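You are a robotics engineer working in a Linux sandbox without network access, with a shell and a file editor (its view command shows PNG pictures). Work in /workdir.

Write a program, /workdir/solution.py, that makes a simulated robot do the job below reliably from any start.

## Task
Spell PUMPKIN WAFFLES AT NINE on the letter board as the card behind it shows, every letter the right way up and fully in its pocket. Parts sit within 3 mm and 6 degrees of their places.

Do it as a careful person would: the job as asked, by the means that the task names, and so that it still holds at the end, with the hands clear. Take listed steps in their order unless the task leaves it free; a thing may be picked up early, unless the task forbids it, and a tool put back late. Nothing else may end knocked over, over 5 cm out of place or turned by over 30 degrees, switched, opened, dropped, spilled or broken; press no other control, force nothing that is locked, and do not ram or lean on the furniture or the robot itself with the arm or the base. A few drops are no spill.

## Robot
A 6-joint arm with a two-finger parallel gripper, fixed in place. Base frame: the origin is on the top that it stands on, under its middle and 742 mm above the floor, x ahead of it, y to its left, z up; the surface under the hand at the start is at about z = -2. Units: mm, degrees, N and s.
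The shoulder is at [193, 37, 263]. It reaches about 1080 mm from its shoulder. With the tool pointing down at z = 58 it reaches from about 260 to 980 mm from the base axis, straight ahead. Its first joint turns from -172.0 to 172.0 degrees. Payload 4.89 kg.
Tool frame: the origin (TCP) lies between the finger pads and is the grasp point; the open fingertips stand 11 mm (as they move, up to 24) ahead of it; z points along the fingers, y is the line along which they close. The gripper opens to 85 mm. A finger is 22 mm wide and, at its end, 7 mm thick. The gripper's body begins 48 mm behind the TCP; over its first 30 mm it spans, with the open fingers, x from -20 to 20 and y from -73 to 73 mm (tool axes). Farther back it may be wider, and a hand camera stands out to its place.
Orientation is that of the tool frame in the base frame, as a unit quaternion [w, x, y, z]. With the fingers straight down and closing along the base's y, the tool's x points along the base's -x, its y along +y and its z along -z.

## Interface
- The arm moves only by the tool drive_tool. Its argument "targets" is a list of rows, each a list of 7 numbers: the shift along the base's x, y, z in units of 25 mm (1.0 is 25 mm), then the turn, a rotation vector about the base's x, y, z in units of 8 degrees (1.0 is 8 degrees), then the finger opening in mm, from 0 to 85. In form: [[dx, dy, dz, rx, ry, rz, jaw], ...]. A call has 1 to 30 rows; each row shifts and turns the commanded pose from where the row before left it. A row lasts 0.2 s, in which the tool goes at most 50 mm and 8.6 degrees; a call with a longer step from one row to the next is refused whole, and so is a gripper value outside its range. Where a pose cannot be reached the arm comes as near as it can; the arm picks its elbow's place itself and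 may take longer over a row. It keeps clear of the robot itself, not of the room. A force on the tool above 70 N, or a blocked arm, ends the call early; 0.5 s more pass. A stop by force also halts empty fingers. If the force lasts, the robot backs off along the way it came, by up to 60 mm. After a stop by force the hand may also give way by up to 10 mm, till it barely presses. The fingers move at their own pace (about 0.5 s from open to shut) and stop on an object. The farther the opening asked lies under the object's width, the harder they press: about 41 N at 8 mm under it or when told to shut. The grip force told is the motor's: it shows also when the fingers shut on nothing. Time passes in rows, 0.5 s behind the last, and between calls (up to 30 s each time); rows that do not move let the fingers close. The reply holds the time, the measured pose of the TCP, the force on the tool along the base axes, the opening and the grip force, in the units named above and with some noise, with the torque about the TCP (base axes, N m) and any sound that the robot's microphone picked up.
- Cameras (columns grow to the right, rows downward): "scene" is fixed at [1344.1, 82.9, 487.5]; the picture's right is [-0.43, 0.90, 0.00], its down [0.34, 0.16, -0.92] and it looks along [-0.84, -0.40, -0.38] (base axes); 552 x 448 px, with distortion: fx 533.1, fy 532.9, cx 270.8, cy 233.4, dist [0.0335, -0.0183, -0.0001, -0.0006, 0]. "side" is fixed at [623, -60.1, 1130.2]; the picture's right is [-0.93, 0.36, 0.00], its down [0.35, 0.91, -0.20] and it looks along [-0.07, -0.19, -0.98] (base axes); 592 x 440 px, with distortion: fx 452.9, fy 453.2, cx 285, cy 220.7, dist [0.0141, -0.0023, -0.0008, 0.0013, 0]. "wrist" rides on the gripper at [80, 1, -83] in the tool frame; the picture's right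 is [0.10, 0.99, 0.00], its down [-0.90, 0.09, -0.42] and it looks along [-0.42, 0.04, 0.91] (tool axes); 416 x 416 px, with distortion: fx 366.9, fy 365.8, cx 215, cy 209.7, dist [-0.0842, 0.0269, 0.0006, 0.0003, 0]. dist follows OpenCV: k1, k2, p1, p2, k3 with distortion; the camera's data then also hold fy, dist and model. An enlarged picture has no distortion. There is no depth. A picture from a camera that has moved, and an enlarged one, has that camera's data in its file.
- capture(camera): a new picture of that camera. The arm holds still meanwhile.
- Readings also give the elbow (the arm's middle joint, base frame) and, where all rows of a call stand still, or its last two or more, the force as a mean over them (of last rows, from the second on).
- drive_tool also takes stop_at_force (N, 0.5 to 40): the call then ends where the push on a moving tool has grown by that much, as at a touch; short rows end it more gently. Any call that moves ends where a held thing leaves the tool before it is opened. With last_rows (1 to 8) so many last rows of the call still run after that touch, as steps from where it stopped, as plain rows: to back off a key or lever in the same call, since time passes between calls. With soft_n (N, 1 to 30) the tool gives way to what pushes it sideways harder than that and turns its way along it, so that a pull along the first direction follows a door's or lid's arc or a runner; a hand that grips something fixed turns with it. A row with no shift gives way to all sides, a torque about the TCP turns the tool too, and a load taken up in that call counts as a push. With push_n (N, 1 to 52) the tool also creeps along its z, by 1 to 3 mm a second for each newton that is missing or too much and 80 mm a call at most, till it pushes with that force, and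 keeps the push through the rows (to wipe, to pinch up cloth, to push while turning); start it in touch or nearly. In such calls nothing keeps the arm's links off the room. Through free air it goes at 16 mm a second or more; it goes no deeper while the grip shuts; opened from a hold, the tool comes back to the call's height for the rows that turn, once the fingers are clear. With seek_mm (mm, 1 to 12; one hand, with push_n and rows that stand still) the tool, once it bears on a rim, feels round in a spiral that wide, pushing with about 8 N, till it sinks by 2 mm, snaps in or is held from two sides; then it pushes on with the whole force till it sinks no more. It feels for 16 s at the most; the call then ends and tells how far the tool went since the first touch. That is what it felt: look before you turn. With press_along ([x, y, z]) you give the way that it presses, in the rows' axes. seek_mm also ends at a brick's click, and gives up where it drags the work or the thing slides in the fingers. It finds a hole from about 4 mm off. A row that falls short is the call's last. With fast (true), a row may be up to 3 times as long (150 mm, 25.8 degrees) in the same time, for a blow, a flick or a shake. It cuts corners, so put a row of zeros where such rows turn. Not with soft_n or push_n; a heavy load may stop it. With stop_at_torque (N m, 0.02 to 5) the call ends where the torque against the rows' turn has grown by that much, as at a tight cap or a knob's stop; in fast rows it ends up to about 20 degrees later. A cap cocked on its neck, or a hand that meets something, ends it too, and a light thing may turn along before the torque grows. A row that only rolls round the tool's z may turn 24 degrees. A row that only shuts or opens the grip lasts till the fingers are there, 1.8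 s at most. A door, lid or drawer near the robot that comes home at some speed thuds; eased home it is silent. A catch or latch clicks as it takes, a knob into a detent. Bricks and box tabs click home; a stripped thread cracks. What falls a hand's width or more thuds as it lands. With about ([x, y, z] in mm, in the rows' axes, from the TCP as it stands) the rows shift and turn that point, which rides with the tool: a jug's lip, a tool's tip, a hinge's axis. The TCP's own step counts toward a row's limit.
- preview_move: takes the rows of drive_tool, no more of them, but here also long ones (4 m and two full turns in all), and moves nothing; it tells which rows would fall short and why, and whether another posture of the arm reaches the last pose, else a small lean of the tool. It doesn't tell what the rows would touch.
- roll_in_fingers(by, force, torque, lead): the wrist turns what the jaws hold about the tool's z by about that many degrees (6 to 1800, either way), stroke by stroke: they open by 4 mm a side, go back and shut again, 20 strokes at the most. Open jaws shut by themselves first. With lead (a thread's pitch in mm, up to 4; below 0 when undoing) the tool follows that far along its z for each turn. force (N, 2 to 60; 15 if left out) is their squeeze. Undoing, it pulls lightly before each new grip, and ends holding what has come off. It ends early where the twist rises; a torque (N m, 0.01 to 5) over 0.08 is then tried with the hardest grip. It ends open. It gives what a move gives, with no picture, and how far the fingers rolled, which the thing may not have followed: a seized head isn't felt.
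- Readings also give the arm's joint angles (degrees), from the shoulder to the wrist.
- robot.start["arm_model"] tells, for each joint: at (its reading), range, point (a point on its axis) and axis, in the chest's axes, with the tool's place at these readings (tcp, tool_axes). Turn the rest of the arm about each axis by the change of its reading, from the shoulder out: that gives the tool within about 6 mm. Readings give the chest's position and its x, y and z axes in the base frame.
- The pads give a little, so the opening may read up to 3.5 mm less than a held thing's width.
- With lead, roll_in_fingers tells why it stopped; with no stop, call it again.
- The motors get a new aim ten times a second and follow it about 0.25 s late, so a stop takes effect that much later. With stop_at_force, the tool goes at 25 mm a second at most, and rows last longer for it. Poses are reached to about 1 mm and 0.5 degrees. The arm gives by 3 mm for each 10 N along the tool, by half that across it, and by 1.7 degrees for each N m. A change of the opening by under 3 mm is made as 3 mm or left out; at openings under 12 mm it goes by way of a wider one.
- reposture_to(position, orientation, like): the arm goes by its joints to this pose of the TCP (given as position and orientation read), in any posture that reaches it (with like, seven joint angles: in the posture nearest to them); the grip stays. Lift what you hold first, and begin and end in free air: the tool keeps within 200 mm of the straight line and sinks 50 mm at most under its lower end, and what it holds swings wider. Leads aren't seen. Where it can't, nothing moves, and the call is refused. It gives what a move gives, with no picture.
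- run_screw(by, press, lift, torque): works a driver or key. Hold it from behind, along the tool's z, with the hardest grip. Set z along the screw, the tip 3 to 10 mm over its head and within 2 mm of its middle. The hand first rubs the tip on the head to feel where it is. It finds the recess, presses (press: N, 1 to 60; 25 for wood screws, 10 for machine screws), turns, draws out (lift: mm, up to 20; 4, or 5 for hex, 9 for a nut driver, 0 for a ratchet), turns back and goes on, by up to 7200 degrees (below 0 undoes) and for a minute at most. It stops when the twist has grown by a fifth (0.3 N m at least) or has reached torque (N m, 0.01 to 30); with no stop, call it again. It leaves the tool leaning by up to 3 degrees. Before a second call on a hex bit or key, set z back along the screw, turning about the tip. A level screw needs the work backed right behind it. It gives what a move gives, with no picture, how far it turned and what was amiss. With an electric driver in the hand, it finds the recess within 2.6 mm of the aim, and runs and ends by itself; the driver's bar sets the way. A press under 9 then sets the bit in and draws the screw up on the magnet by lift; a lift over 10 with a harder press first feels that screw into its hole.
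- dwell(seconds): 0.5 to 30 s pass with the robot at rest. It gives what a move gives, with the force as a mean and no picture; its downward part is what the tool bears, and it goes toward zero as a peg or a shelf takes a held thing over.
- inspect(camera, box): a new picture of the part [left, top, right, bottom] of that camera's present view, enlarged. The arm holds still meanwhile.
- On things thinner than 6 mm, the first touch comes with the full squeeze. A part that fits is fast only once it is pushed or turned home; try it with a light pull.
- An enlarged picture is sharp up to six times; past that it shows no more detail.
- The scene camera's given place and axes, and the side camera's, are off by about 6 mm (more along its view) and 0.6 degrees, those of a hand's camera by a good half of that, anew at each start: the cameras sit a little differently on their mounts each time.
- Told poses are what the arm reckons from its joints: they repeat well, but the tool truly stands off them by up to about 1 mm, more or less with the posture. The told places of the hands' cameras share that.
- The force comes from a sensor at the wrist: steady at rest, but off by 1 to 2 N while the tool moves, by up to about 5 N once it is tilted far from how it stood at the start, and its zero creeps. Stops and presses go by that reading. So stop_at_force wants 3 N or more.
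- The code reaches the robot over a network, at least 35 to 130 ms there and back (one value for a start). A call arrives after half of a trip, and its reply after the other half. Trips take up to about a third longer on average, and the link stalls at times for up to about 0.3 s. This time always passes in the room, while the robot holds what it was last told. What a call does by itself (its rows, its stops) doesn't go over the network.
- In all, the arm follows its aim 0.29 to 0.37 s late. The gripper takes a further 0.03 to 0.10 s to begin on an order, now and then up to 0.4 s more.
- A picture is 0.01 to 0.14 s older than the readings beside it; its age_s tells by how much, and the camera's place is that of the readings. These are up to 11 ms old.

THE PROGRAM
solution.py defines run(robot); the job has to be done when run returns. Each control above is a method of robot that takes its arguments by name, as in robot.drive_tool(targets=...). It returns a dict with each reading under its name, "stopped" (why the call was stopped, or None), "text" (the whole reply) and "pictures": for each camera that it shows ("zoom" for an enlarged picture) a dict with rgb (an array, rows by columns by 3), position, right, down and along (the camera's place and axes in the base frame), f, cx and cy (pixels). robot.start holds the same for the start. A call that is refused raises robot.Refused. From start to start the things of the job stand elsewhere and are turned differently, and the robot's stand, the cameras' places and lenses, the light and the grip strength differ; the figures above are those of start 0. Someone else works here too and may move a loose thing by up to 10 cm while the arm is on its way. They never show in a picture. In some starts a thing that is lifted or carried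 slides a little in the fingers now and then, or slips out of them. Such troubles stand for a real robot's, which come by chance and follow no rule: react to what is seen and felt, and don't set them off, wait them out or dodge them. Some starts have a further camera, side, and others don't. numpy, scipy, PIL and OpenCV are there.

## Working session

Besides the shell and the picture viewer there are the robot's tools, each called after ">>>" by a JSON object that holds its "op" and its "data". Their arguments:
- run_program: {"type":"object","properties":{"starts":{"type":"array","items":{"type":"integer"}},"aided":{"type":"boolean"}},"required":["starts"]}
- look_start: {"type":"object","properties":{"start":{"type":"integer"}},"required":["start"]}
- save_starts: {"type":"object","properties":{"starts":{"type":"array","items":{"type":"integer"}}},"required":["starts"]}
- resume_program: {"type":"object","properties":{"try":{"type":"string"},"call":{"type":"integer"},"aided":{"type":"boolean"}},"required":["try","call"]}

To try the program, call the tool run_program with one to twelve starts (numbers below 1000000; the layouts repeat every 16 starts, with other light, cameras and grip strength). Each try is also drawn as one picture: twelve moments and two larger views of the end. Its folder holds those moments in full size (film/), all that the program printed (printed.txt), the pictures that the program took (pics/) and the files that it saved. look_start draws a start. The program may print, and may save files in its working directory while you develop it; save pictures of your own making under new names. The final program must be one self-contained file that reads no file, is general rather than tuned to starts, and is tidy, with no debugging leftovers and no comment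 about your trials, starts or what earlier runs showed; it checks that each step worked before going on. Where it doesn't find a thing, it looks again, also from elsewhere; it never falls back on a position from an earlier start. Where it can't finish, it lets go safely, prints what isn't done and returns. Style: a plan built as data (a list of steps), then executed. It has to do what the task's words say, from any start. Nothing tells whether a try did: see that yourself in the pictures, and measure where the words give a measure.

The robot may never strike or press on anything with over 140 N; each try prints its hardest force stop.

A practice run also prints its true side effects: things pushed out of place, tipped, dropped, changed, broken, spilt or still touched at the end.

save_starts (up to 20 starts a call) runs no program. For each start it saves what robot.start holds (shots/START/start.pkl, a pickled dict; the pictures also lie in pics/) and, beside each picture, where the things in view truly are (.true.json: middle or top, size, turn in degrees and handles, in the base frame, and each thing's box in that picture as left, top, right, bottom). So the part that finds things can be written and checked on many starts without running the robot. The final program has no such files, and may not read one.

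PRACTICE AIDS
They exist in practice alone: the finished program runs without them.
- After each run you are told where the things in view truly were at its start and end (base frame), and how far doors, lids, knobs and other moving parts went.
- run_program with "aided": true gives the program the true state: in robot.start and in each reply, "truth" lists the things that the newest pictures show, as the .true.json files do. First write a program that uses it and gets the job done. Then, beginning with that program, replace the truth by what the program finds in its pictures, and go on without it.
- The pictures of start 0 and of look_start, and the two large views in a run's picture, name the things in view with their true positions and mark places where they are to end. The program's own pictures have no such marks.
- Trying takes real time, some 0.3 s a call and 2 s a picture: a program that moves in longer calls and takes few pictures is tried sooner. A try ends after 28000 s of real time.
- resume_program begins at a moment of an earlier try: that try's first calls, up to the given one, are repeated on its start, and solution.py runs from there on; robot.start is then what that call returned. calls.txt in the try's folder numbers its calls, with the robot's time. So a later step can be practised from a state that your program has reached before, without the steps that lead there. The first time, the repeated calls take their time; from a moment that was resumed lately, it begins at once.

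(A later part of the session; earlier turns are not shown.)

```bash
cd /workdir && cat src/p3_arm.py
```

```text
# ------------------------------------------------------------------ the robot's shape

SHOULDER = np.array([60.0, 0.0, 263.0])     # where the first two joint axes meet
UPPER_ARM, FOREARM = 425.0, 392.0
WRIST_SIDE, WRIST_LINK, HAND = 134.0, 100.0, 242.0
DOWN = turn(y=180)
STAND = [box(np.eye(4), (-120, -215, 65), (150, 135, 100)),
         box(np.eye(4), (-110, -100, 0), (110, 100, 65)),
         box(np.eye(4), (-10, -70, 100), (130, 70, 330)),
         box(np.eye(4), (-130, -205, 100), (-50, -125, 1200))]


def fingertip(jaw):
    """How far the fingertips stand ahead of the TCP at an opening."""
    return np.interp(jaw, (0, 20, 40, 50, 60, 70, 85), (23.8, 24, 22.3, 20.6, 18.7, 16.1, 11))


def hand_balls(jaw):
    """Balls (x, y, z, radius) that cover the hand and its camera, in the tool frame."""
    pad, tip = jaw / 2, fingertip(jaw)
    finger = [*((x, pad + 3.5, tip - 3.7, 4.2) for x in (-7.5, -2.5, 2.5, 7.5)),
              *((x, pad + 6.5, tip - back, 7.3) for x in (-4.5, 4.5) for back in (12, 22)),
              (0, pad + 9, tip - 35, 14), (0, pad + 13, tip - 52, 23),
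              (0, pad / 2 + 25, tip - 74, 27), (0, 40, -78, 31)]
    body = [(0, 0, -80, 38), (0, 0, -115, 45), (0, 0, -155, 45), (0, 0, -195, 48),
            (0, 0, -HAND, 60), (88, 0, -97, 28), (55, 0, -110, 26),
            (-44, 0, -100, 24), (-44, 0, -125, 24)]
    return np.vstack([finger, np.multiply(finger, (1, -1, 1, 1)), body])


def finger_boxes(tool, jaw):
    pad, tip = jaw / 2, fingertip(jaw)
    parts = [((-12, pad - 1, tip + 1), (12, pad + 15, tip - 42)),
             ((-21, pad - 4, tip - 36), (21, pad + 38, -80))]
    return [box(tool, np.multiply(low, (1, side, 1)), np.multiply(high, (1, side, 1)))
            for low, high in parts for side in (-1, 1)]


def posture(poses):
    """Coordinates that follow the joints: azimuth, span, TCP height, pitch, roll and spin."""
    x, y, _ = (place(poses) - HAND * poses[:, :3, 2] - SHOULDER).T
    span = np.sqrt(np.maximum(x * x + y * y - WRIST_SIDE ** 2, 0))
    azimuth = (np.degrees(np.arctan2(y, x) - np.arctan2(WRIST_SIDE, span)) + 180) % 360 - 180
    axes = (turn(z=-azimuth) @ poses @ DOWN)[:, :3, :3]
    return np.c_[azimuth, span, poses[:, 2, 3],
                 Rotation.from_matrix(axes).as_euler("YXZ", degrees=True)]


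def posed(postures):
    azimuth, span, height = postures[:, :3].T
    axes = Rotation.from_euler("YXZ", postures[:, 3:], degrees=True).as_matrix()
    poses = (shift(*SHOULDER) @ turn(z=azimuth) @ shift(span, WRIST_SIDE) @ frame(axes=axes)
             @ DOWN @ shift(z=HAND))
    poses[:, 2, 3] = height
    return poses


def skeleton(poses):
    """Which poses the arm reaches, and balls that cover its links there."""
    azimuth, span, _, pitch, roll, spin = posture(poses).T
    ahead = span - WRIST_LINK * np.cos(np.radians(pitch))
    above = (poses[:, 2, 3] - HAND * poses[:, 2, 2] - SHOULDER[2]
             + WRIST_LINK * np.sin(np.radians(pitch)))
    stretch = np.hypot(ahead, above)
    bend = (UPPER_ARM ** 2 + stretch ** 2 - FOREARM ** 2) / (2 * UPPER_ARM * stretch)
    rise = np.arctan2(above, ahead) + np.arccos(np.clip(bend, -1, 1))
    chest = shift(*SHOULDER) @ turn(z=azimuth)
    folded = norm(place(poses) - place(chest @ shift(y=WRIST_SIDE)), axis=1) < 175
    reached = ((160 < stretch) & (stretch < UPPER_ARM + FOREARM - 5) & (ahead > 120) & ~folded
               & (np.abs(azimuth) < 165) & (np.abs(spin) < 171) & (np.abs(roll) < 66))
    wrist = np.c_[ahead, 0 * ahead, above][:, None]
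    elbow = UPPER_ARM * np.c_[np.cos(rise), 0 * rise, np.sin(rise)][:, None]
    share, side, radii = np.array([(0, 134, 58), (0, 70, 50), (0, 7, 58), (0.18, 7, 48),
                                   (0.36, 7, 48), (0.54, 7, 48), (0.75, 7, 55), (1, 7, 75),
                                   (1, 138, 80)]).T
    centres = wrist + share[:, None] * (elbow - wrist) + np.outer(side, (0, 1, 0))
    return reached, apply(chest, centres), radii


def clearance(poses, balls, solids):
    """The least gap between the robot and the solids at each pose; negative out of reach."""
    reached, links, radii = skeleton(poses)
    centres = np.concatenate([apply(poses, balls[:, :3]), links], 1)[reached]
    radii = np.r_[balls[:, 3], radii]
    gaps = np.full(len(poses), -1000.0)
    gaps[reached] = np.min([(distance(solid, centres) - radii).min(1) for solid in solids], 0)
    return gaps


# ------------------------------------------------------------------ moving

def blend(start, end, shares):
    """Poses on the straight way between two poses."""
    steps = np.multiply.outer(shares, offset(start, end))
    return start @ shift(*steps.T[:3]) @ turn(*steps.T[3:])


def line(start, end, step):
    change = offset(start, end)
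    count = int(max(norm(change[:3]) / step, norm(change[3:]) / 4)) + 1
    return blend(start, end, np.arange(1, count + 1) / count)


def glide(start, end, pace=1.0):
    """Poses, a row apart, that lead evenly from one posture to another and ease in and out."""
    first, last = posture(np.array([start, end]))
    shares = np.linspace(0, 1, 25)
    poses = posed(first + np.outer(shares, last - first))
    turns = Rotation.from_matrix((inv(poses[:-1]) @ poses[1:])[:, :3, :3]).magnitude()
    rows = np.maximum(norm(np.diff(place(poses), axis=0), axis=1) / 42, np.degrees(turns) / 7.8)
    rows = np.r_[0, np.cumsum(rows / pace + 1e-6)]
    if rows[-1] < 0.01:
        return np.array([end])
    steps = np.r_[0.5, np.ones(int(rows[-1])), 0.5]
    shares = np.interp(np.cumsum(steps) / steps.sum() * rows[-1], rows, shares)
    return posed(first + np.outer(shares, last - first))


def plain_ways(start, goal, via):
    """Ways that rise, cross over (if need be by way of another pose) and sink."""
    def raised(pose, height):
        return shift(z=max(0, height - pose[2, 3])) @ pose

    middle = posture(via[None])
    middle[0, 5] = np.clip(posture(np.array([start, goal]))[:, 5].mean(), -160, 160)
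    for detour, height in product((False, True), (0, 110, 150, 200, 260, 330)):
        middle[0, 2] = max(height, 150)
        for first, last in ((1, 1), (1, 0), (0, 1), (0, 0))[:4 if height else 1]:
            corners = [start, raised(start, height * first), *posed(middle)[:detour],
                       raised(goal, height * last), goal]
            yield np.concatenate([glide(a, b) for a, b in zip(corners, corners[1:])
                                  if a is start or not np.allclose(a, b)])


def winding_way(start, goal, is_clear):
    """A slow way out of a tight place, found by growing random trees from both ends."""
    def joins(a, b):
        return is_clear(glide(a, b, 0.4))

    random = np.random.default_rng(0)
    trees = [[start]], [[goal]]
    for side in (0, 1) * 400:
        branch = trees[side][random.integers(len(trees[side]))]
        step = random.normal((0, 0, 30, 0, 0, 0), (5, 50, 50, 12, 8, 30))
        pose = posed(posture(branch[-1][None]) + step)[0]
        if joins(branch[-1], pose):
            trees[side].append([*branch, pose])
            other = trees[1 - side][random.integers(len(trees[1 - side]))]
            if joins(pose, other[-1]):
                corners = [*branch, pose, *other[::-1]][::-1 if side else 1]
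                legs = []
                while len(corners) > 1:
                    far = next(i for i in range(len(corners) - 1, 0, -1)
                               if i == 1 or joins(corners[0], corners[i]))
                    legs.append(glide(corners[0], corners[far], 0.4))
                    corners = corners[far:]
                return np.concatenate(legs)
    return None


def route(start, goal, via, balls, solids):
    """A short way that keeps well clear of the solids, or None."""
    ends = clearance(np.array([start, goal]), balls, solids)
    if ends[1] < -3:
        return None
    least = np.clip(ends.min() - 2, -60, 12)
    ways = []
    for way in plain_ways(start, goal, via):
        gaps = clearance(way, balls, solids)
        if gaps.min() > least:
            ways.append((len(way) + np.maximum(30 - gaps, 0).sum() / 4, way))
        if len(ways) > 5:
            break
    if ways:
        return min(ways, key=lambda entry: entry[0])[1]
    return winding_way(start, goal, lambda way: clearance(way, balls, solids).min() > least)


class Arm:
    """The robot's controls in terms of poses. `aim` follows the pose that was commanded."""

    def __init__(self, robot):
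        self.robot = robot
        self.mount = np.eye(4)      # the hand camera's true pose in its told frame
        self.read(robot.start)
        self.aim, self.jaw = self.pose, 85.0
        self.look()

    def read(self, reply):
        axes = Rotation.from_quat(np.roll(reply["orientation"], -1)).as_matrix()
        self.pose = frame(reply["position"], axes)
        self.width, self.stopped = reply["grip_width"], reply.get("stopped")

    def rows(self, poses):
        rows, at = [], self.aim
        for pose in poses:
            step = np.round(place(pose) - place(at), 1)
            twist = Rotation.from_matrix((pose @ inv(at))[:3, :3]).as_rotvec(degrees=True).round(1)
            at = frame(place(at) + step, (turn(*twist) @ at)[:3, :3])
            rows.append([*(step / 25).tolist(), *(twist / 8).tolist(), float(self.jaw)])
        return rows

    def drive(self, poses, **options):
        """Go through poses that are a row apart; tell whether nothing stopped the arm."""
        for part in np.array_split(np.array(poses), -(-len(poses) // 30)):
            self.read(self.robot.drive_tool(targets=self.rows(part), **options))
            if self.stopped:
                self.aim = self.stopped_on([self.aim, *part])
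                return False
            error = norm(offset(part[-1], self.pose))
            self.aim = blend(part[-1], self.pose, 0.2 if error < 3 else 1)
        return True

    def stopped_on(self, poses):
        """The commanded pose after a stop: on the rows' line if the reply says so."""
        if "row's line" not in self.stopped:
            return self.pose
        way = np.concatenate([blend(a, b, np.linspace(0, 1, 41)) for a, b in zip(poses, poses[1:])])
        return way[norm(place(way) - place(self.pose), axis=1).argmin()]

    def grip(self, jaw):
        self.jaw = jaw
        self.drive([self.aim, self.aim])

    def look(self):
        picture = self.robot.capture(camera="wrist")["pictures"]["wrist"]
        self.view = View(picture, self.mount, finger_boxes(self.pose, self.width))
        self.camera = inv(self.pose) @ self.view.pose
        return self.view

    def effort(self, poses):
        """About how many rows it takes to get to each pose."""
        change = np.abs(posture(poses) - posture(self.aim[None]))
        return (change / (4, 42, 42, 8, 8, 8)).max(1)
```

```bash
cd /workdir && sed -n 1,400p src/p4_job.py
```

```text
# ------------------------------------------------------------------ what is where

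class Scene:
    """What is known about the table and the things on it."""

    def __init__(self):
        self.level = 0.0
        self.board = self.card = self.wall = None
        self.loose = []             # tiles that lie about
        self.filled = set()         # slots that hold their tile
        self.ground = []            # points known to be on the table
        self.unfound = Counter()    # letters that a whole search did not turn up

    def board_solids(self):
        return [box(self.board, (*-BOARD, -30), (*BOARD, 0)),
                box(upright(self.board, self.level), (-BOARD[0], 0, 0), (*BOARD, 48))]

    def card_solids(self):
        return [] if self.card is None else [
            box(self.card, (-150, -90, -6), (150, 121, 0)),
            box(upright(self.card, self.level), (-120, -54, 0), (120, 90, 12))]

    def wall_solids(self):
        """The wall and its rail."""
        return [] if self.wall is None else [box(self.wall, (-3000, -8, -900), (3000, 500, 2000)),
                                             box(self.wall, (-3000, -26, 200), (3000, 500, 300))]

    def furniture(self):
        return [*STAND, *self.card_solids(), *self.board_solids()]

    def tiles(self):
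        return ([tile.solid for tile in self.loose]
                + [(self.board @ seat(slot), TILE) for slot in self.filled])

    def bounds(self, top):
        """The robot's stand, the card, the wall, and the table as if it were `top` higher."""
        return [*grown([*STAND, *self.card_solids(), *self.wall_solids()], 3),
                box(shift(z=self.level), (-3000, -3000, -300), (3000, 3000, top))]

    def obstacles(self):
        """What a travelling hand keeps away from, wherever the tiles may lie."""
        solids = self.bounds(2 * TILE[2])
        if self.board is not None:
            solids += [*self.board_solids(), box(self.board, (-132, -89, 0), (132, 89, 12))]
        return solids + [tile.solid for tile in self.loose if not self.lies_flat(tile)]

    def surroundings(self, point):
        """What a hand that works at a point must not touch."""
        tiles = [solid for solid in self.tiles() if norm(place(solid[0]) - point) < 200]
        sides = [(pose, half + (3, 3, 0)) for pose, half in self.board_solids()]
        return [*self.bounds(0), *sides, *tiles]

    def lies_flat(self, tile):
        """Whether a tile lies on the table with its letter up."""
        return tile.pose[2, 2] > 0.995 and tile.pose[2, 3] < self.level + TILE[2] + 3

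    def sits_in(self, slot, tile):
        error = np.abs(offset(self.board @ seat(slot), tile.pose))
        return (tile.letter == slot.letter and tile.score > LEGIBLE
                and (error < (2, 2, 2.5, 4, 4, 3)).all())

    def shows_seated(self, view, slot):
        """Whether a picture shows the slot's letter upright and fully in its pocket."""
        return self.sits_in(slot, fit_tile(view, slot.letter, self.board @ seat(slot), (2,) * 6,
                                           (2, 1.2, 0.7, 0.7)))

    def lacking(self, letters):
        """Which tiles for the open slots with these letters have yet to be found."""
        wanted = Counter(slot.letter for slot in LETTERED
                         if slot.letter in letters and slot not in self.filled)
        return wanted - Counter(tile.letter for tile in self.loose) - self.unfound

    def note(self, view, hiding=()):
        """Bring the tiles that lie flat up to date with a picture."""
        plane = shift(z=self.level + 2 * TILE[2])
        solids = [*self.furniture(), *self.wall_solids(), *hiding]
        found = []
        for pixels in ink_blots(view, view.eye[2] - plane[2, 3]):
            spot = view.onto(pixels.mean(0), plane)
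            fresh = all(norm(spot[0] - place(tile.pose)) > 22 for tile in found)
            if fresh and view.shows(spot, solids)[0]:
                found += filter(None, [read_blot(view, pixels, plane, LEVEL)])
        for tile in list(self.loose):
            twin = next((new for new in found if norm(place(new.pose) - place(tile.pose)) < 25),
                        None)
            if twin:
                found.remove(twin)
                if twin.grain < 1.2 * tile.grain or norm(place(twin.pose) - place(tile.pose)) > 6:
                    vars(tile).update(vars(twin))
            elif (self.lies_flat(tile) and view.grain(place(tile.pose)) < 1.2
                  and view.shows(apply(tile.pose, FACE), solids).all()
                  and fit_tile(view, tile.letter, tile.pose, LEVEL).score < 0.7):
                self.loose.remove(tile)
        self.loose += found
        self.ground += [place(tile.pose)[:2] for tile in found]

    def patches(self, view):
        """Label what in a picture is as pale as a tile, but is none of the known things."""
        pixels = grid(*(np.arange(0, size, 2) for size in view.size[::-1]))[:, ::-1]
        on_board = view.onto(pixels, self.board)
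        within = (np.abs(apply(inv(self.board), on_board)[:, :2]) < BOARD).all(1)
        points = np.where(within[:, None], on_board, view.onto(pixels, shift(z=self.level)))
        known = grown([*STAND, *self.card_solids(), *self.wall_solids(), *self.tiles()], 3)
        labels = 2 * pale(view, np.median(view.grain(points)))[::2, ::2] - 1
        labels *= (view.shows(points, known) & (view.grain(points) < 1.8)).reshape(labels.shape)
        return Patches(view, points.reshape(*labels.shape, 3), labels)

    def suspects(self, view):
        """Where a picture may show a tile that lies askew, even on top of seated ones."""
        spots = list(pale_spots(self.patches(view)))
        for slot in self.filled:
            pose = self.board @ seat(slot)
            if (view.shows(apply(pose, FACE), self.card_solids()).all()
                    and fit_tile(view, slot.letter, pose, LEVEL).score < 0.75):
                spots.append(place(pose @ shift(z=2 * TILE[2])))
        return spots

    def table_cells(self):
        """Points at the height of a tile's face, all over the table within the arm's reach."""
        middle = apply(inv(self.wall), [place(self.board)])[0, 0]
        cells = apply(self.wall, grid(middle + np.arange(-780, 781, 30), np.arange(-840, -40, 30),
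                                      [2 * TILE[2]]))
        free = norm(cells - SHOULDER, axis=1) < 1160
        for height, solid in product((0, 25, 65), self.furniture()):
            free &= distance(solid, cells + (0, 0, height)) > 4
        return cells[free]

    def board_cells(self):
        return apply(self.board, grid(np.arange(-135, 136, 30), np.arange(-90, 91, 30),
                                      [2 * TILE[2]]))

    def free_spots(self, near):
        """Places on the table with room for a tile and the hand, the best first."""
        cells = self.table_cells()
        cells = cells[Delaunay(self.ground).find_simplex(cells[:, :2]) >= 0]
        solids = grown([*self.furniture(), *self.wall_solids()], 40) + self.tiles()
        room = np.min([distance(solid, cells) for solid in solids], 0)
        awkward = np.maximum(np.abs(norm((cells - SHOULDER)[:, :2], axis=1) - 560) - 190, 0)
        cost = np.maximum(65 - room, 0) * 10 + awkward * 4 + norm(cells - near, axis=1) / 4
        return cells[np.argsort(cost)[:16], :2]

    def rims(self):
        return rims([slot for slot in SLOTS if slot not in self.filled])

    def fit_board(self, view, guess, edges, spreads, reaches, hiding=()):
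        tiles = [(guess @ seat(slot), TILE) for slot in self.filled]
        return fit(view, view.grey, guess, lambda _: edges, spreads, reaches,
                   grown([*tiles, *hiding], 2))

    def spot_board(self, view, guess, spread, hiding=()):
        """Find the board in a picture, up to `spread` mm from a guess."""
        near = np.linspace(-spread, spread, 11)
        spots = grid(near, near, np.linspace(-30, 30, 9)) + (*place(guess)[:2], heading(guess))
        pose, _ = locate(view, board_pattern(self.filled), self.level, spots, hiding)
        pose = self.fit_board(view, pose, FRAME_EDGE, (20, 20, 0.1, 0.02, 0.02, 5), (18, 9),
                              hiding).pose
        return self.fit_board(view, pose, joined(FRAME_EDGE, self.rims()), FREE, (5, 3, 1.5, 1),
                              hiding)

    def track_board(self, view, edges, hiding=()):
        """Correct the board's pose by a close picture; tell whether it is still in its place."""
        result = self.fit_board(view, self.board, edges, (3, 3, 0.005, 0.001, 0.001, 0.1),
                                (3, 1.5, 1), hiding)
        steady = result.support > 0.4 and norm(offset(self.board, result.pose)) < 3
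        if steady:
            self.board = result.pose
        return steady


# ------------------------------------------------------------------ ways to hold a tile

PAD = 11.0          # half the width of a finger
HOVER = 65.0        # how far over its seat a tile is measured in the fingers
INSERTION_TRIES = [[(0, 0), (0, 0)],    # offsets from the pocket's middle, a list to each look
                   [(0, 0), (1, 0), (-1, 0), (0, 1), (0, -1)],
                   [(0, 0), (1, 1), (-1, -1), (1, -1), (-1, 1), (2, 0), (-2, 0)]]
CUBE_TURNS = frame(axes=Rotation.create_group("O").as_matrix().round())

# Rows of: the side from which the tile is pinched, the hand's tilt about the line that it closes
# along, its twist against the tile, its shift along the tile, the extra opening of the fingers,
# and how far they reach down the tile.
PINCHES = grid((0, 90, 180, 270), (-56, -48, -40, -30, -20, -10, 0, 10, 20, 30, 40, 48, 56),
               (-14, -7, 0, 7, 14), (-8, -4, 0, 4, 8), (9, 16), (7, 9.5, 16))
Grasp = namedtuple("Grasp", "pose held width jaw up cost")


def resting(pose):
    """A tile's frame, turned so that z comes out of its uppermost face."""
    frames = pose @ CUBE_TURNS
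    return frames[frames[:, 2, 2].argmax()]


def half_sizes(frames, tile_pose):
    return np.abs((inv(frames) @ tile_pose)[..., :3, :3]) @ TILE


def way_out(poses, up=(0, 0, 1)):
    """The poses that lead from a grasp up past the neighbours and back to where it is viewed."""
    lifted = frame(np.multiply(up, 22)) @ poses
    return [lifted, lifted @ shift(z=-42)]


def room_for(poses, up, width, jaw, solids, others):
    """The least gap as the hand comes in open, shuts on a tile and leaves again."""
    lifted, back = way_out(poses, up)
    opened = [clearance(stage, hand_balls(jaw), solids)
              for stage in (poses, (poses + lifted) / 2, lifted, back)]
    return np.min([*opened, clearance(poses, hand_balls(width), others)], 0)


def layings(held, width):
    """The ways to lay a held tile flat by tilting the hand about the line that it closes along.

    Gives the tool's poses over a point of the table, how far the lettered face then points up,
    and whether the fingers stay off the table.
    """
    axes = held[:, None] @ CUBE_TURNS
    axes = axes[axes[..., 1, 1] > 0.8].reshape(len(held), 4, 4, 4)
    heights = half_sizes(axes, held[:, None])[..., 2]
    tools = shift(z=heights) @ inv(axes)
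    tips = tools[..., 2, 3] + tools[..., 2, 2] * np.reshape(fingertip(width), (-1, 1))
    clear = (tools[..., 2, 2] < -0.53) & (tips - PAD * np.abs(tools[..., 2, 0]) > 1.5)
    return tools, (tools @ held[:, None])[..., 2, 2], clear


def fits_pocket(scene, slot, held):
    """Whether the hand can lower a tile, held in each of these ways, into its pocket."""
    seated = scene.board @ seat(slot)
    tools = inv(held)
    tips = tools[:, 2, 3] + tools[:, 2, 2] * fingertip(2 * TILE[1]) - PAD * np.abs(tools[:, 2, 0])
    able = (np.abs(tools[:, 1, 1]) > 0.996) & (tools[:, 2, 2] < -0.96) & (tips > -4)
    for lift in (4, HOVER):
        able[able] &= clearance(seated @ shift(z=lift) @ tools[able], hand_balls(48),
                                scene.bounds(0)) > 0
    return able


def best_grasp(scene, arm, tile, slot, failed):
    """The plainest way to pinch a tile: one that leads straight into its pocket, if any."""
    side, tilt, twist, slide, gap, overlap = PINCHES.T
    rest = resting(tile.pose)
    half = half_sizes(rest @ turn(z=side), tile.pose)
    width, lean = 2 * half[:, 1].round(), np.sin(np.radians(tilt))
    depth = np.minimum(overlap, 2 * half[:, 2] - PAD * np.abs(lean) - 4)
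    pinch = (shift(slide - PAD * lean, 0, half[:, 2] - depth) @ DOWN @ turn(y=tilt)
             @ shift(z=-fingertip(width)))
    poses = rest @ turn(z=side + twist) @ pinch
    held = inv(rest @ turn(z=side) @ pinch) @ tile.pose
    plain = (tilt == 0) & (twist == 0) & (overlap < 10)
    plain[plain] = fits_pocket(scene, slot, held[plain])
    _, upward, clear = layings(held, width)
    cost = (10 * ~plain + 30 * (1 - np.where(clear, upward, -9).max(1)) + np.abs(tilt) / 12
            + (tilt < 0) + 6 * (twist != 0) + np.abs(twist) / 3 + np.abs(slide) / 4
            + 1.5 * (gap < 16) + 2 * (overlap < 9) + 2 * (overlap < 10) + arm.effort(poses) / 30)
    for pose in failed:
        cost += 8 * (np.abs(poses - pose) < frame((9, 9, 9), np.full((3, 3), 0.2)) + 1e-6).all((1, 2))
    solids = scene.surroundings(place(tile.pose))
    others = [solid for solid in solids if solid[0] is not tile.pose]
    order = np.argsort(cost)
    order = order[(cost[order] < 120) & skeleton(poses[order])[0]]
    best = Grasp(None, None, 0, 0, rest[:3, 2], np.inf)
    for start in range(0, len(order), 60):
        batch = order[start:start + 60]
        if cost[batch[0]] >= best.cost:
            break
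        for size, extra in set(zip(width[batch], gap[batch])):
            part = batch[(width[batch] == size) & (gap[batch] == extra)]
            room = room_for(poses[part], best.up, size, size + extra, solids, others)
            total = np.where(room > 0.5, cost[part] + np.maximum(3.5 - room, 0), np.inf)
            if total.min() < best.cost:
                i = part[total.argmin()]
                best = Grasp(poses[i], held[i], size, size + extra, best.up, total.min())
    return best


# ------------------------------------------------------------------ the job

class Job:
    def __init__(self, robot):
        self.robot, self.arm, self.scene = robot, Arm(robot), Scene()
        self.hub = self.arm.pose    # a place in the open, by way of which the hand may go
        self.held = None            # the tile in the fingers, with its pose in the tool frame
        self.failed = []            # grasps that came to nothing
        self.depth_errors = [0.5]   # how much too high the camera saw held tiles, as touch told

    # -------------------------------------------------------------- moving and looking

    def load(self):
        return [(self.arm.pose @ self.held.pose, TILE)] if self.held else []

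    def balls(self):
        balls = hand_balls(max(self.arm.jaw, self.arm.width))
        if self.held:
            centres = apply(self.held.pose, grid((-8, 8), (-12, 0, 12), [0]))
            balls = np.vstack([balls, np.c_[centres, np.full(6, 11)]])
        return balls

    def drive(self, poses, **options):
        """Move, and notice if the held tile has gone."""
        arm = self.arm
        arrived = arm.drive(poses, **options)
        if self.held and arm.width < arm.jaw + 5:
            letter, self.held = self.held.letter, None
            rise = line(arm.aim, shift(z=20) @ arm.aim @ shift(z=-30), 12)
            if clearance(rise[-1:], self.balls(), self.scene.obstacles())[0] > 5:
                arm.drive(rise)
            raise Setback(f"the {letter} slipped out of the fingers")
        return arrived

    def follow(self, corners, step, **options):
        """Go in straight lines from corner to corner."""
        legs = zip([self.arm.aim, *corners], corners)
        return self.drive(np.concatenate([line(a, b, step) for a, b in legs]), **options)

    def head_for(self, goals):
        """Go toward the first of these poses that a clear way leads to; tell if there was one."""
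        balls, solids = self.balls(), self.scene.obstacles()
        for goal in goals[:8]:
            way = route(self.arm.aim, goal, self.hub, balls, solids)
            if way is not None:
                if not self.drive(way):
                    raise Setback(f"the arm was stopped: {self.arm.stopped}")
                return True
        return False

    def travel(self, goal):
        if not self.head_for([goal]):
            raise Setback("there is no clear way")
        if norm(offset(goal, self.arm.pose)) > 6:
            raise Setback("the arm fell short")

    def viewpoints(self, target, reach, pitches, rolls=(0,)):
        """Clear tool poses from which the camera looks at a point from that far away."""
        yaw, pitch, roll = grid(np.arange(0, 360, 30), pitches, rolls).T
        sight = apply(self.arm.camera, [(0, -0.08 * reach, reach)])[0]
        poses = frame(target) @ turn(z=yaw) @ DOWN @ turn(roll, pitch) @ shift(*-sight)
        return poses[clearance(poses, hand_balls(85), self.scene.obstacles()) > 25]

    def look_from(self, poses):
        """Take a picture from the first of these poses that the arm can get to."""
        if not self.held:
            self.arm.jaw = 85.0
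        if not self.head_for(poses):
            raise Setback("there is no place to look from")
        return self.arm.look()

    def look_at(self, target, reach, pitches=(0, 25)):
        poses = self.viewpoints(target, reach, pitches)
        return self.look_from(poses[np.argsort(self.arm.effort(poses))])

    # -------------------------------------------------------------- getting to know the table

    def overviews(self):
        """Pictures that may show the board: from the fixed cameras, then from all round."""
        for name in ("scene", "side"):
            if name in self.robot.start["pictures"]:
                yield View(self.robot.capture(camera=name)["pictures"][name])
        high = posture(self.arm.pose[None])
        for spin in (-135, -45, 45, 135):
            high[0, 2:] = 400, 0, 0, spin
            yield self.look_from(posed(high))
        yield View(self.robot.capture(camera="scene")["pictures"]["scene"])

    def find_board(self):
        scene = self.scene
        spots = grid(np.arange(100, 900, 25), np.arange(-800, 800, 25), np.arange(0, 360, 15))
        spots = spots[np.abs(norm(spots[:, :2] - SHOULDER[:2], axis=1) - 570) < 300]
        for overview in self.overviews():
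            guess, score = locate(overview, board_pattern(), scene.level, spots)
            if score > 0.7:
                view = self.look_at(place(guess), 400, [0])
                best = max((scene.spot_board(view, guess @ turn(z=angle), 70)
                            for angle in (0, 180)), key=lambda result: result.support)
                if best.support > 0.7:
                    scene.board = best.pose
                    self.hub = frame(place(best.pose)) @ DOWN
                    return
        raise Setback("the board is not to be seen")

    def look_across(self, facing, angle, height):
        """Look out from over the board, at an angle to the y axis of a frame."""
        over = shift(*place(self.scene.board)[:2], self.scene.level + height)
        return self.look_from([over @ turn(z=heading(facing) + angle + 90 + slack) @ shift(x=-30)
                               @ DOWN @ turn(y=-25) for slack in (0, 12, -12, 24, -24)])

    def find_card(self):
        scene = self.scene
        angle, side, back = grid(heading(scene.board) + np.arange(-72, 73, 6),
                                 np.arange(-180, 181, 12), np.arange(200, 420, 10)).T
        poses = frame(place(scene.board)) @ turn(z=angle) @ shift(side, back)
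        spots = np.c_[place(poses)[:, :2], angle]
        for angle, height in ((0, 310), (35, 310), (-35, 310), (65, 350), (-65, 350), (0, 380)):
            view = self.look_across(scene.board, angle, height)
            pose, score = locate(view, card_pattern(), scene.level, spots)
            if score > 0.62 and view.shows(place(pose)[None])[0]:
                scene.card = pose
                return
        raise Setback("the card is not to be seen behind the board")

    def find_wall(self):
```

```bash
cd /workdir && sed -n 401,800p src/p4_job.py
```

```text
        """Find the wall behind the card; if it doesn't show, keep in front of the card's back."""
        scene, views = self.scene, []
        for angles in ((-35, 35), (-55, 55)):
            views += [self.look_across(scene.card, angle, 310) for angle in angles]
            wall, score = locate_wall(views, scene.level, scene.card, scene.furniture())
            if score > 0.04:
                scene.wall = wall
                return
        scene.wall = upright(scene.card, scene.level) @ shift(y=100)

    def calibrate_camera(self):
        """Measure the camera's mount and the table's height on views of the board."""
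        scene, arm, sightings = self.scene, self.arm, []
        side = np.sign(posture(arm.pose[None])[0, 5]) or 1
        for spin, pitch, roll, reach in ((150, 25, 0, 330), (105, 0, 22, 280), (60, -15, 0, 330),
                                         (15, 30, 0, 240), (-30, 5, -22, 330), (-75, -12, 0, 260),
                                         (-120, 30, 15, 330), (-160, 0, -18, 240)):
            poses = self.viewpoints(place(scene.board), reach, [pitch], [roll])
            if len(poses):
                view = self.look_from(poses[np.argsort(abs(posture(poses)[:, 5] - side * spin))])
                result = scene.spot_board(view, scene.board, 30)
                if result.support > 0.6:
                    result = scene.fit_board(view, result.pose, scene.rims(), FREE, (1.5, 1))
                    sightings.append((view, result.traces))
        if len(sightings) < 5:
            raise Setback("too few pictures show the board")
        board, mount, error = calibrate(sightings, scene.board, arm.mount)
        if error > 0.6:
            raise Setback("the pictures of the board don't agree")
        scene.board, scene.level, arm.mount = board, board[2, 3] - BOARD_HEIGHT, mount
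        scene.ground += list(apply(board, np.c_[rectangle(BOARD), np.zeros(4)])[:, :2])

    def refind_board(self):
        """Find the board again after it has been moved."""
        scene = self.scene
        for reach in (420, 480, 380):
            view = self.look_at(place(scene.board), reach)
            result = scene.spot_board(view, scene.board, 130, self.load())
            if result.support > 0.6:
                pose = upright(result.pose, scene.board[2, 3])
                scene.board = pose @ inv(upright(scene.board, scene.board[2, 3])) @ scene.board
                scene.board = scene.fit_board(view, scene.board, joined(FRAME_EDGE, scene.rims()),
                                              LEVEL, (3, 1.5), self.load()).pose
                return
        raise Setback("the board is not to be seen")

    # -------------------------------------------------------------- finding tiles

    def covered(self, pose, cells, grain):
        """Which cells the camera shows well, with the tool at a pose."""
        view, camera = self.arm.view, pose @ self.arm.camera
        rays = cells - place(camera)
        good = (view.inside(view.project(cells, camera), 22 / grain)
                & (norm(rays, axis=1) < grain * view.focal[0]) & (unit(rays)[:, 2] < -0.62))
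        solids = grown(finger_boxes(pose, 85), 5) + grown(self.scene.furniture(), 3)
        good[good] = ~hidden(solids, place(camera), cells[good])
        return good

    def sweep(self, centre, grain):
        """Pictures that cover the table and the board with that grain, outward from a point."""
        cells = np.vstack([self.scene.table_cells(), self.scene.board_cells()])
        reach = 0.74 * grain * self.arm.view.focal[0]
        while len(cells):
            index = (norm(cells - centre, axis=1)
                     + 0.3 * norm(cells - place(self.arm.pose), axis=1)).argmin()
            near = cells[norm(cells - cells[index], axis=1) < 190 * grain]
            poses = np.concatenate([self.viewpoints(target, reach, (-15, 0, 25, 45))
                                    for target in (cells[index], near.mean(0))])
            shown = np.array([self.covered(pose, cells, grain) for pose in poses], bool)
            shown = shown.reshape(len(poses), len(cells))
            worth = shown.sum(1) * shown[:, index] / (1 + self.arm.effort(poses) / 60)
            self.arm.jaw = 85.0
            done = norm(cells - cells[index], axis=1) < 45
            if self.head_for(poses[np.argsort(-worth)[:np.count_nonzero(worth)]]):
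                done = self.covered(self.arm.pose, cells, grain)
                done[index] = True
                yield self.arm.look()
            cells = cells[~done]

    def examine(self, point, letter):
        """Look at a point from all round, and note the tile there, however it lies."""
        scene, views = self.scene, []
        poses = self.viewpoints(point, 240, (-12, 0, 25, 45, 60), (-20, 0, 20))
        eyes = place(poses @ self.arm.camera)
        blocked = [hidden(scene.furniture(), eye, point[None])[0] for eye in eyes]
        poses, bearings = poses[np.logical_not(blocked)], unit(eyes - point)[np.logical_not(blocked)]
        novelty = np.ones(len(poses))
        for _ in range(4):
            merit = novelty - self.arm.effort(poses) / 100 - np.abs(bearings[:, 2] - 0.8)
            views.append(self.look_from(poses[np.argsort(-merit)]))
            novelty = np.minimum(novelty, norm(bearings - unit(views[-1].eye - point), axis=1))
            known = list(scene.loose)
            scene.note(views[-1])
            for tile in scene.loose:
                if tile not in known and norm(place(tile.pose) - point) < 30:
                    return tile
            if len(views) == 1 and all(norm(spot - point) > 50 for spot in scene.suspects(views[0])):
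                return None
        pose, fill = fit_block([scene.patches(view) for view in views], point)
        if fill < 0.55:
            return None
        tile = read_block(views, pose, letter)
        homes = [slot for slot in LETTERED if scene.sits_in(slot, tile)]
        if homes:
            scene.filled.update(homes)
            return None
        scene.loose.append(tile)
        return tile

    def search(self, letters, centre):
        """Look outward from a point, and ever closer, until the tiles with these letters show."""
        scene = self.scene
        for grain in (1.45, 1.0):
            views, examined = self.sweep(centre, grain), []
            while scene.lacking(letters):
                view = next(views, None)
                if view is None:
                    break
                scene.note(view)
                if grain > 1 and len(scene.lacking(letters)) != 1:
                    continue
                for spot in sorted(scene.suspects(view), key=lambda spot: norm(spot - centre)):
                    if scene.lacking(letters) and all(norm(spot - old) > 25 for old in examined):
                        examined.append(spot)
                        self.examine(spot, min(scene.lacking(letters)))
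        scene.unfound += scene.lacking(letters)

    def find_tiles(self):
        self.search("".join(TEXT), place(self.scene.board))

    # -------------------------------------------------------------- handling tiles

    def approach(self, slot):
        """Bring the hand over a tile for the slot, and give that tile and the way to grasp it."""
        scene, arm = self.scene, self.arm
        centre, viewed = place(arm.pose), None
        for _ in range(10):
            self.search(slot.letter, centre)
            if slot in scene.filled:
                return None, None
            options = [(tile, best_grasp(scene, arm, tile, slot, self.failed))
                       for tile in scene.loose if tile.letter == slot.letter]
            if not options:
                raise Setback("its tile is not found")
            tile, grasp = min(options, key=lambda option: option[1].cost - (option[0] is viewed)
                              - 200 * (not scene.lies_flat(option[0])))
            centre = place(tile.pose)
            if not scene.lies_flat(tile) and tile is not viewed:
                scene.loose.remove(tile)
                viewed = self.examine(centre, tile.letter)
                continue
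            if grasp.pose is None:
                raise Setback("its tile can't be reached")
            back, arm.jaw = way_out(grasp.pose, grasp.up)[1], grasp.jaw
            if tile is viewed and norm(offset(back, arm.pose).reshape(2, 3), axis=1).max() < 16:
                return tile, grasp
            self.failed.append(grasp.pose)
            self.travel(back)
            self.failed.pop()
            if not scene.lies_flat(tile):
                return tile, grasp
            tile.grain = np.inf
            scene.note(arm.look())
            viewed = tile
            if tile.grain == np.inf:
                scene.loose = [other for other in scene.loose if other is not tile]
                if scene.lacking(tile.letter):
                    self.examine(centre, tile.letter)
        raise Setback("its tile is not where it was seen")

    def take(self, tile, grasp):
        """Pinch a tile and lift it."""
        arm = self.arm
        lifted, back = way_out(grasp.pose, grasp.up)
        self.follow([back, lifted], 14)
        if self.follow([grasp.pose], 5, stop_at_force=7):
            arm.grip(grasp.width - 14)
            if -4 < arm.width - grasp.width < 8:
                squared = arm.width < grasp.width + 1.2
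                pose = grasp.pose @ grasp.held if squared else tile.pose
                self.scene.loose.remove(tile)
                self.held = replace(tile, pose=inv(arm.pose) @ pose)
                self.follow([lifted, back], 12)
                return
            arm.grip(grasp.jaw)
        self.failed.append(grasp.pose)
        self.follow([lifted, back], 14)
        raise Setback("the fingers did not get hold of its tile")

    def measure_held(self, view):
        """Measure how the tile sits in the fingers, where it may have slid and turned."""
        held, tool = self.held, self.arm.pose
        if (view.eye - place(tool @ held.pose)) @ (tool @ held.pose)[:3, 2] < 20:
            return False
        spreads = np.r_[5, 5, 5, 0.1 + 3 * np.abs(held.pose[1, :3])]
        seen = fit_tile(view, held.letter, tool @ held.pose, spreads, (2, 1.2, 0.7, 0.7))
        if seen.score < 0.95:
            x, z, angle = grid(np.arange(-14, 14.1, 2), np.arange(-6, 12.1, 2),
                               np.arange(-48, 49, 8)).T
            trials = (tool @ shift(x, 0, z) @ frame(place(held.pose)) @ turn(y=angle)
                      @ frame(axes=held.pose[:3, :3]))
            image = blur(view.grey, 0.9 / view.grain(place(tool)))
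            scores = likeness(sample(image, view.project(apply(trials, FACE))),
                              FONT[held.letter].soft)
            fits = [fit_tile(view, held.letter, trials[i], spreads, (3, 2, 1.2, 0.7, 0.7))
                    for i in np.argsort(-scores)[:5]]
            seen = max([seen, *fits], key=lambda tile: tile.score)
        if seen.score > LEGIBLE:
            ray = place(inv(tool) @ seen.pose) - place(self.arm.camera)
            held.pose = frame(ray / ray[2] * np.median(self.depth_errors)) @ inv(tool) @ seen.pose
        return seen.score > LEGIBLE

    def let_go(self, gap):
        self.held = None
        self.arm.grip(self.arm.width + gap)

    def laying_at(self, spot):
        """The tool's pose that lays the held tile on a spot, its letter as far up as it can be."""
        scene, arm = self.scene, self.arm
        tools, upward, clear = layings(self.held.pose[None], arm.width)
        tool = tools[0, (upward + 5 * clear - 0.1 * tools[..., 2, 2]).argmax()]
        poses = shift(*spot, scene.level) @ turn(z=np.arange(0, 360, 20)) @ tool
        middle = np.r_[spot, scene.level + TILE[2]]
        solids = scene.surroundings(middle)
        room = room_for(shift(z=3) @ poses, (0, 0, 1), arm.width, arm.width + 14, solids, solids)
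        poses = poses[room > 2]
        if len(poses) and all(distance(solid, middle) > 30 for solid in scene.tiles()):
            return poses[arm.effort(poses).argmin()]
        return None

    def set_down(self):
        """Lay the held tile on a free spot, after a look at that spot."""
        scene, arm = self.scene, self.arm
        viewed = []
        for _ in range(6):
            spots = [*viewed, *scene.free_spots(place(arm.pose))]
            spot, goal = next(((spot, goal) for spot in spots
                               if (goal := self.laying_at(spot)) is not None), (None, None))
            if goal is None:
                break
            lifted, back = way_out(goal)
            if viewed and arm.effort(back[None])[0] < 1.5:
                self.follow([back, lifted], 12)
                self.follow([shift(z=-8) @ goal], 3, stop_at_force=4)
                scene.loose.append(replace(self.held, pose=goal @ self.held.pose, grain=np.inf))
                self.let_go(14)
                self.follow(way_out(arm.aim), 14)
                return
            self.travel(back)
            view = arm.look()
            self.measure_held(view)
            scene.note(view, grown(self.load(), 3))
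            viewed = [spot]
        raise Setback("there is no free spot for the tile")

    def insert(self, slot):
        """Lower the held tile into its pocket and let go; tell whether that could be done."""
        scene, arm = self.scene, self.arm

        def fits():
            return (self.held.letter == slot.letter and arm.width < 2 * TILE[1] + 1.2
                    and fits_pocket(scene, slot, self.held.pose[None])[0])

        def over(height, aside=(0, 0)):
            return scene.board @ seat(slot) @ shift(*aside, height) @ inv(self.held.pose)

        for tries in INSERTION_TRIES:
            if not fits():
                return False
            self.travel(over(HOVER))
            view = arm.look()
            if not (self.measure_held(view) and fits()):
                return False
            if not scene.track_board(view, scene.rims(), self.load()):
                self.refind_board()
                continue
            self.follow([over(HOVER - 25), over(26)], 14)
            gauging = len(self.depth_errors) < 4
            for aside in tries:
                if self.follow([over(POCKET_DEPTH + 3, aside)], 4, stop_at_force=6):
                    self.follow([over(-4 if gauging else 0.4, aside)], 2, stop_at_force=6)
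                height = offset(scene.board @ seat(slot), arm.pose @ self.held.pose)[2]
                if height < POCKET_DEPTH / 2:
                    if gauging:
                        self.depth_errors.append(np.median(self.depth_errors) + height)
                    back = over(HOVER)
                    self.let_go(9)
                    self.follow([arm.aim @ shift(z=-15), back], 14)
                    return True
                if height > POCKET_DEPTH + 2:
                    break
                self.follow([over(POCKET_DEPTH + 4, aside)], 4)
            self.follow([arm.aim @ shift(z=-12), over(HOVER)], 12)
        return False

    def confirm(self, slot, view):
        """Book a slot as filled or open, by a picture and, if that leaves doubt, by a second."""
        scene = self.scene
        scene.filled.add(slot)
        if not scene.shows_seated(view, slot):
            view = self.look_at(place(scene.board @ seat(slot)), 220)
            if not scene.shows_seated(view, slot):
                scene.filled.remove(slot)

    def fill(self, slot):
        """Put a tile with the slot's letter into its pocket."""
        for _ in range(8):
            if slot in self.scene.filled:
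                return
            if not self.held:
                tile, grasp = self.approach(slot)
                if tile is None:
                    return
                self.take(tile, grasp)
            if self.insert(slot):
                self.confirm(slot, self.arm.look())
            else:
                self.set_down()
        if slot not in self.scene.filled:
            raise Setback("the tile would not go into its pocket")

    def check_board(self):
        """See that every tile that was put in still sits in its pocket."""
        scene = self.scene
        if self.held:
            self.set_down()
        for side, columns in ((-1, range(4)), (1, range(4, 7))):
            view = self.look_at(apply(scene.board, [(60 * side, 0, 0)])[0], 290, [25])
            if not scene.track_board(view, joined(FRAME_EDGE, scene.rims())):
                self.refind_board()
            for slot in [slot for slot in scene.filled if slot.column in columns]:
                self.confirm(slot, view)
        scene.unfound.clear()

    def withdraw(self):
        """Lay down what is still held, and take the hand up and away."""
        if self.held:
            self.set_down()
        over = shift(z=250) @ self.hub @ turn(z=np.arange(0, 360, 30))
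        if not self.head_for(over[np.argsort(self.arm.effort(over))]):
            raise Setback("there is no clear way")


# ------------------------------------------------------------------ the plan

Step = namedtuple("Step", "name action arguments")
PREPARATION = [
    Step("find the board", Job.find_board, ()),
    Step("find the card", Job.find_card, ()),
    Step("find the wall", Job.find_wall, ()),
    Step("calibrate the hand camera", Job.calibrate_camera, ()),
    Step("measure the card", Job.find_card, ()),
    Step("measure the wall", Job.find_wall, ()),
    Step("find the tiles", Job.find_tiles, ()),
]
SPELLING = [Step(f"put {slot.letter} in row {slot.row + 1}, pocket {slot.column + 1}",
                 Job.fill, (slot,)) for slot in LETTERED]
CHECK = Step("check the board", Job.check_board, ())
FINISH = Step("clear the hand", Job.withdraw, ())
ROUNDS, TRIES = 3, 3


def carry_out(job, step):
    """Do a step, trying again after a setback; tell whether it worked."""
    for _ in range(TRIES):
        try:
            step.action(job, *step.arguments)
            return True
        except (Setback, job.robot.Refused) as setback:
            print(f"Setback in '{step.name}': {setback}")
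    return False


def run(robot):
    job = Job(robot)
    undone = [*SPELLING, CHECK]
    if all(carry_out(job, step) for step in PREPARATION):
        for _ in range(ROUNDS):
            for step in undone[:-1]:
                carry_out(job, step)
            checked = carry_out(job, CHECK)
            undone = [step for step in SPELLING if step.arguments[0] not in job.scene.filled]
            if checked and not undone:
                break
            undone.append(CHECK)
    if not carry_out(job, FINISH):
        undone.append(FINISH)
    print("Not done: " + "; ".join(step.name for step in undone) if undone else "Done.")
```

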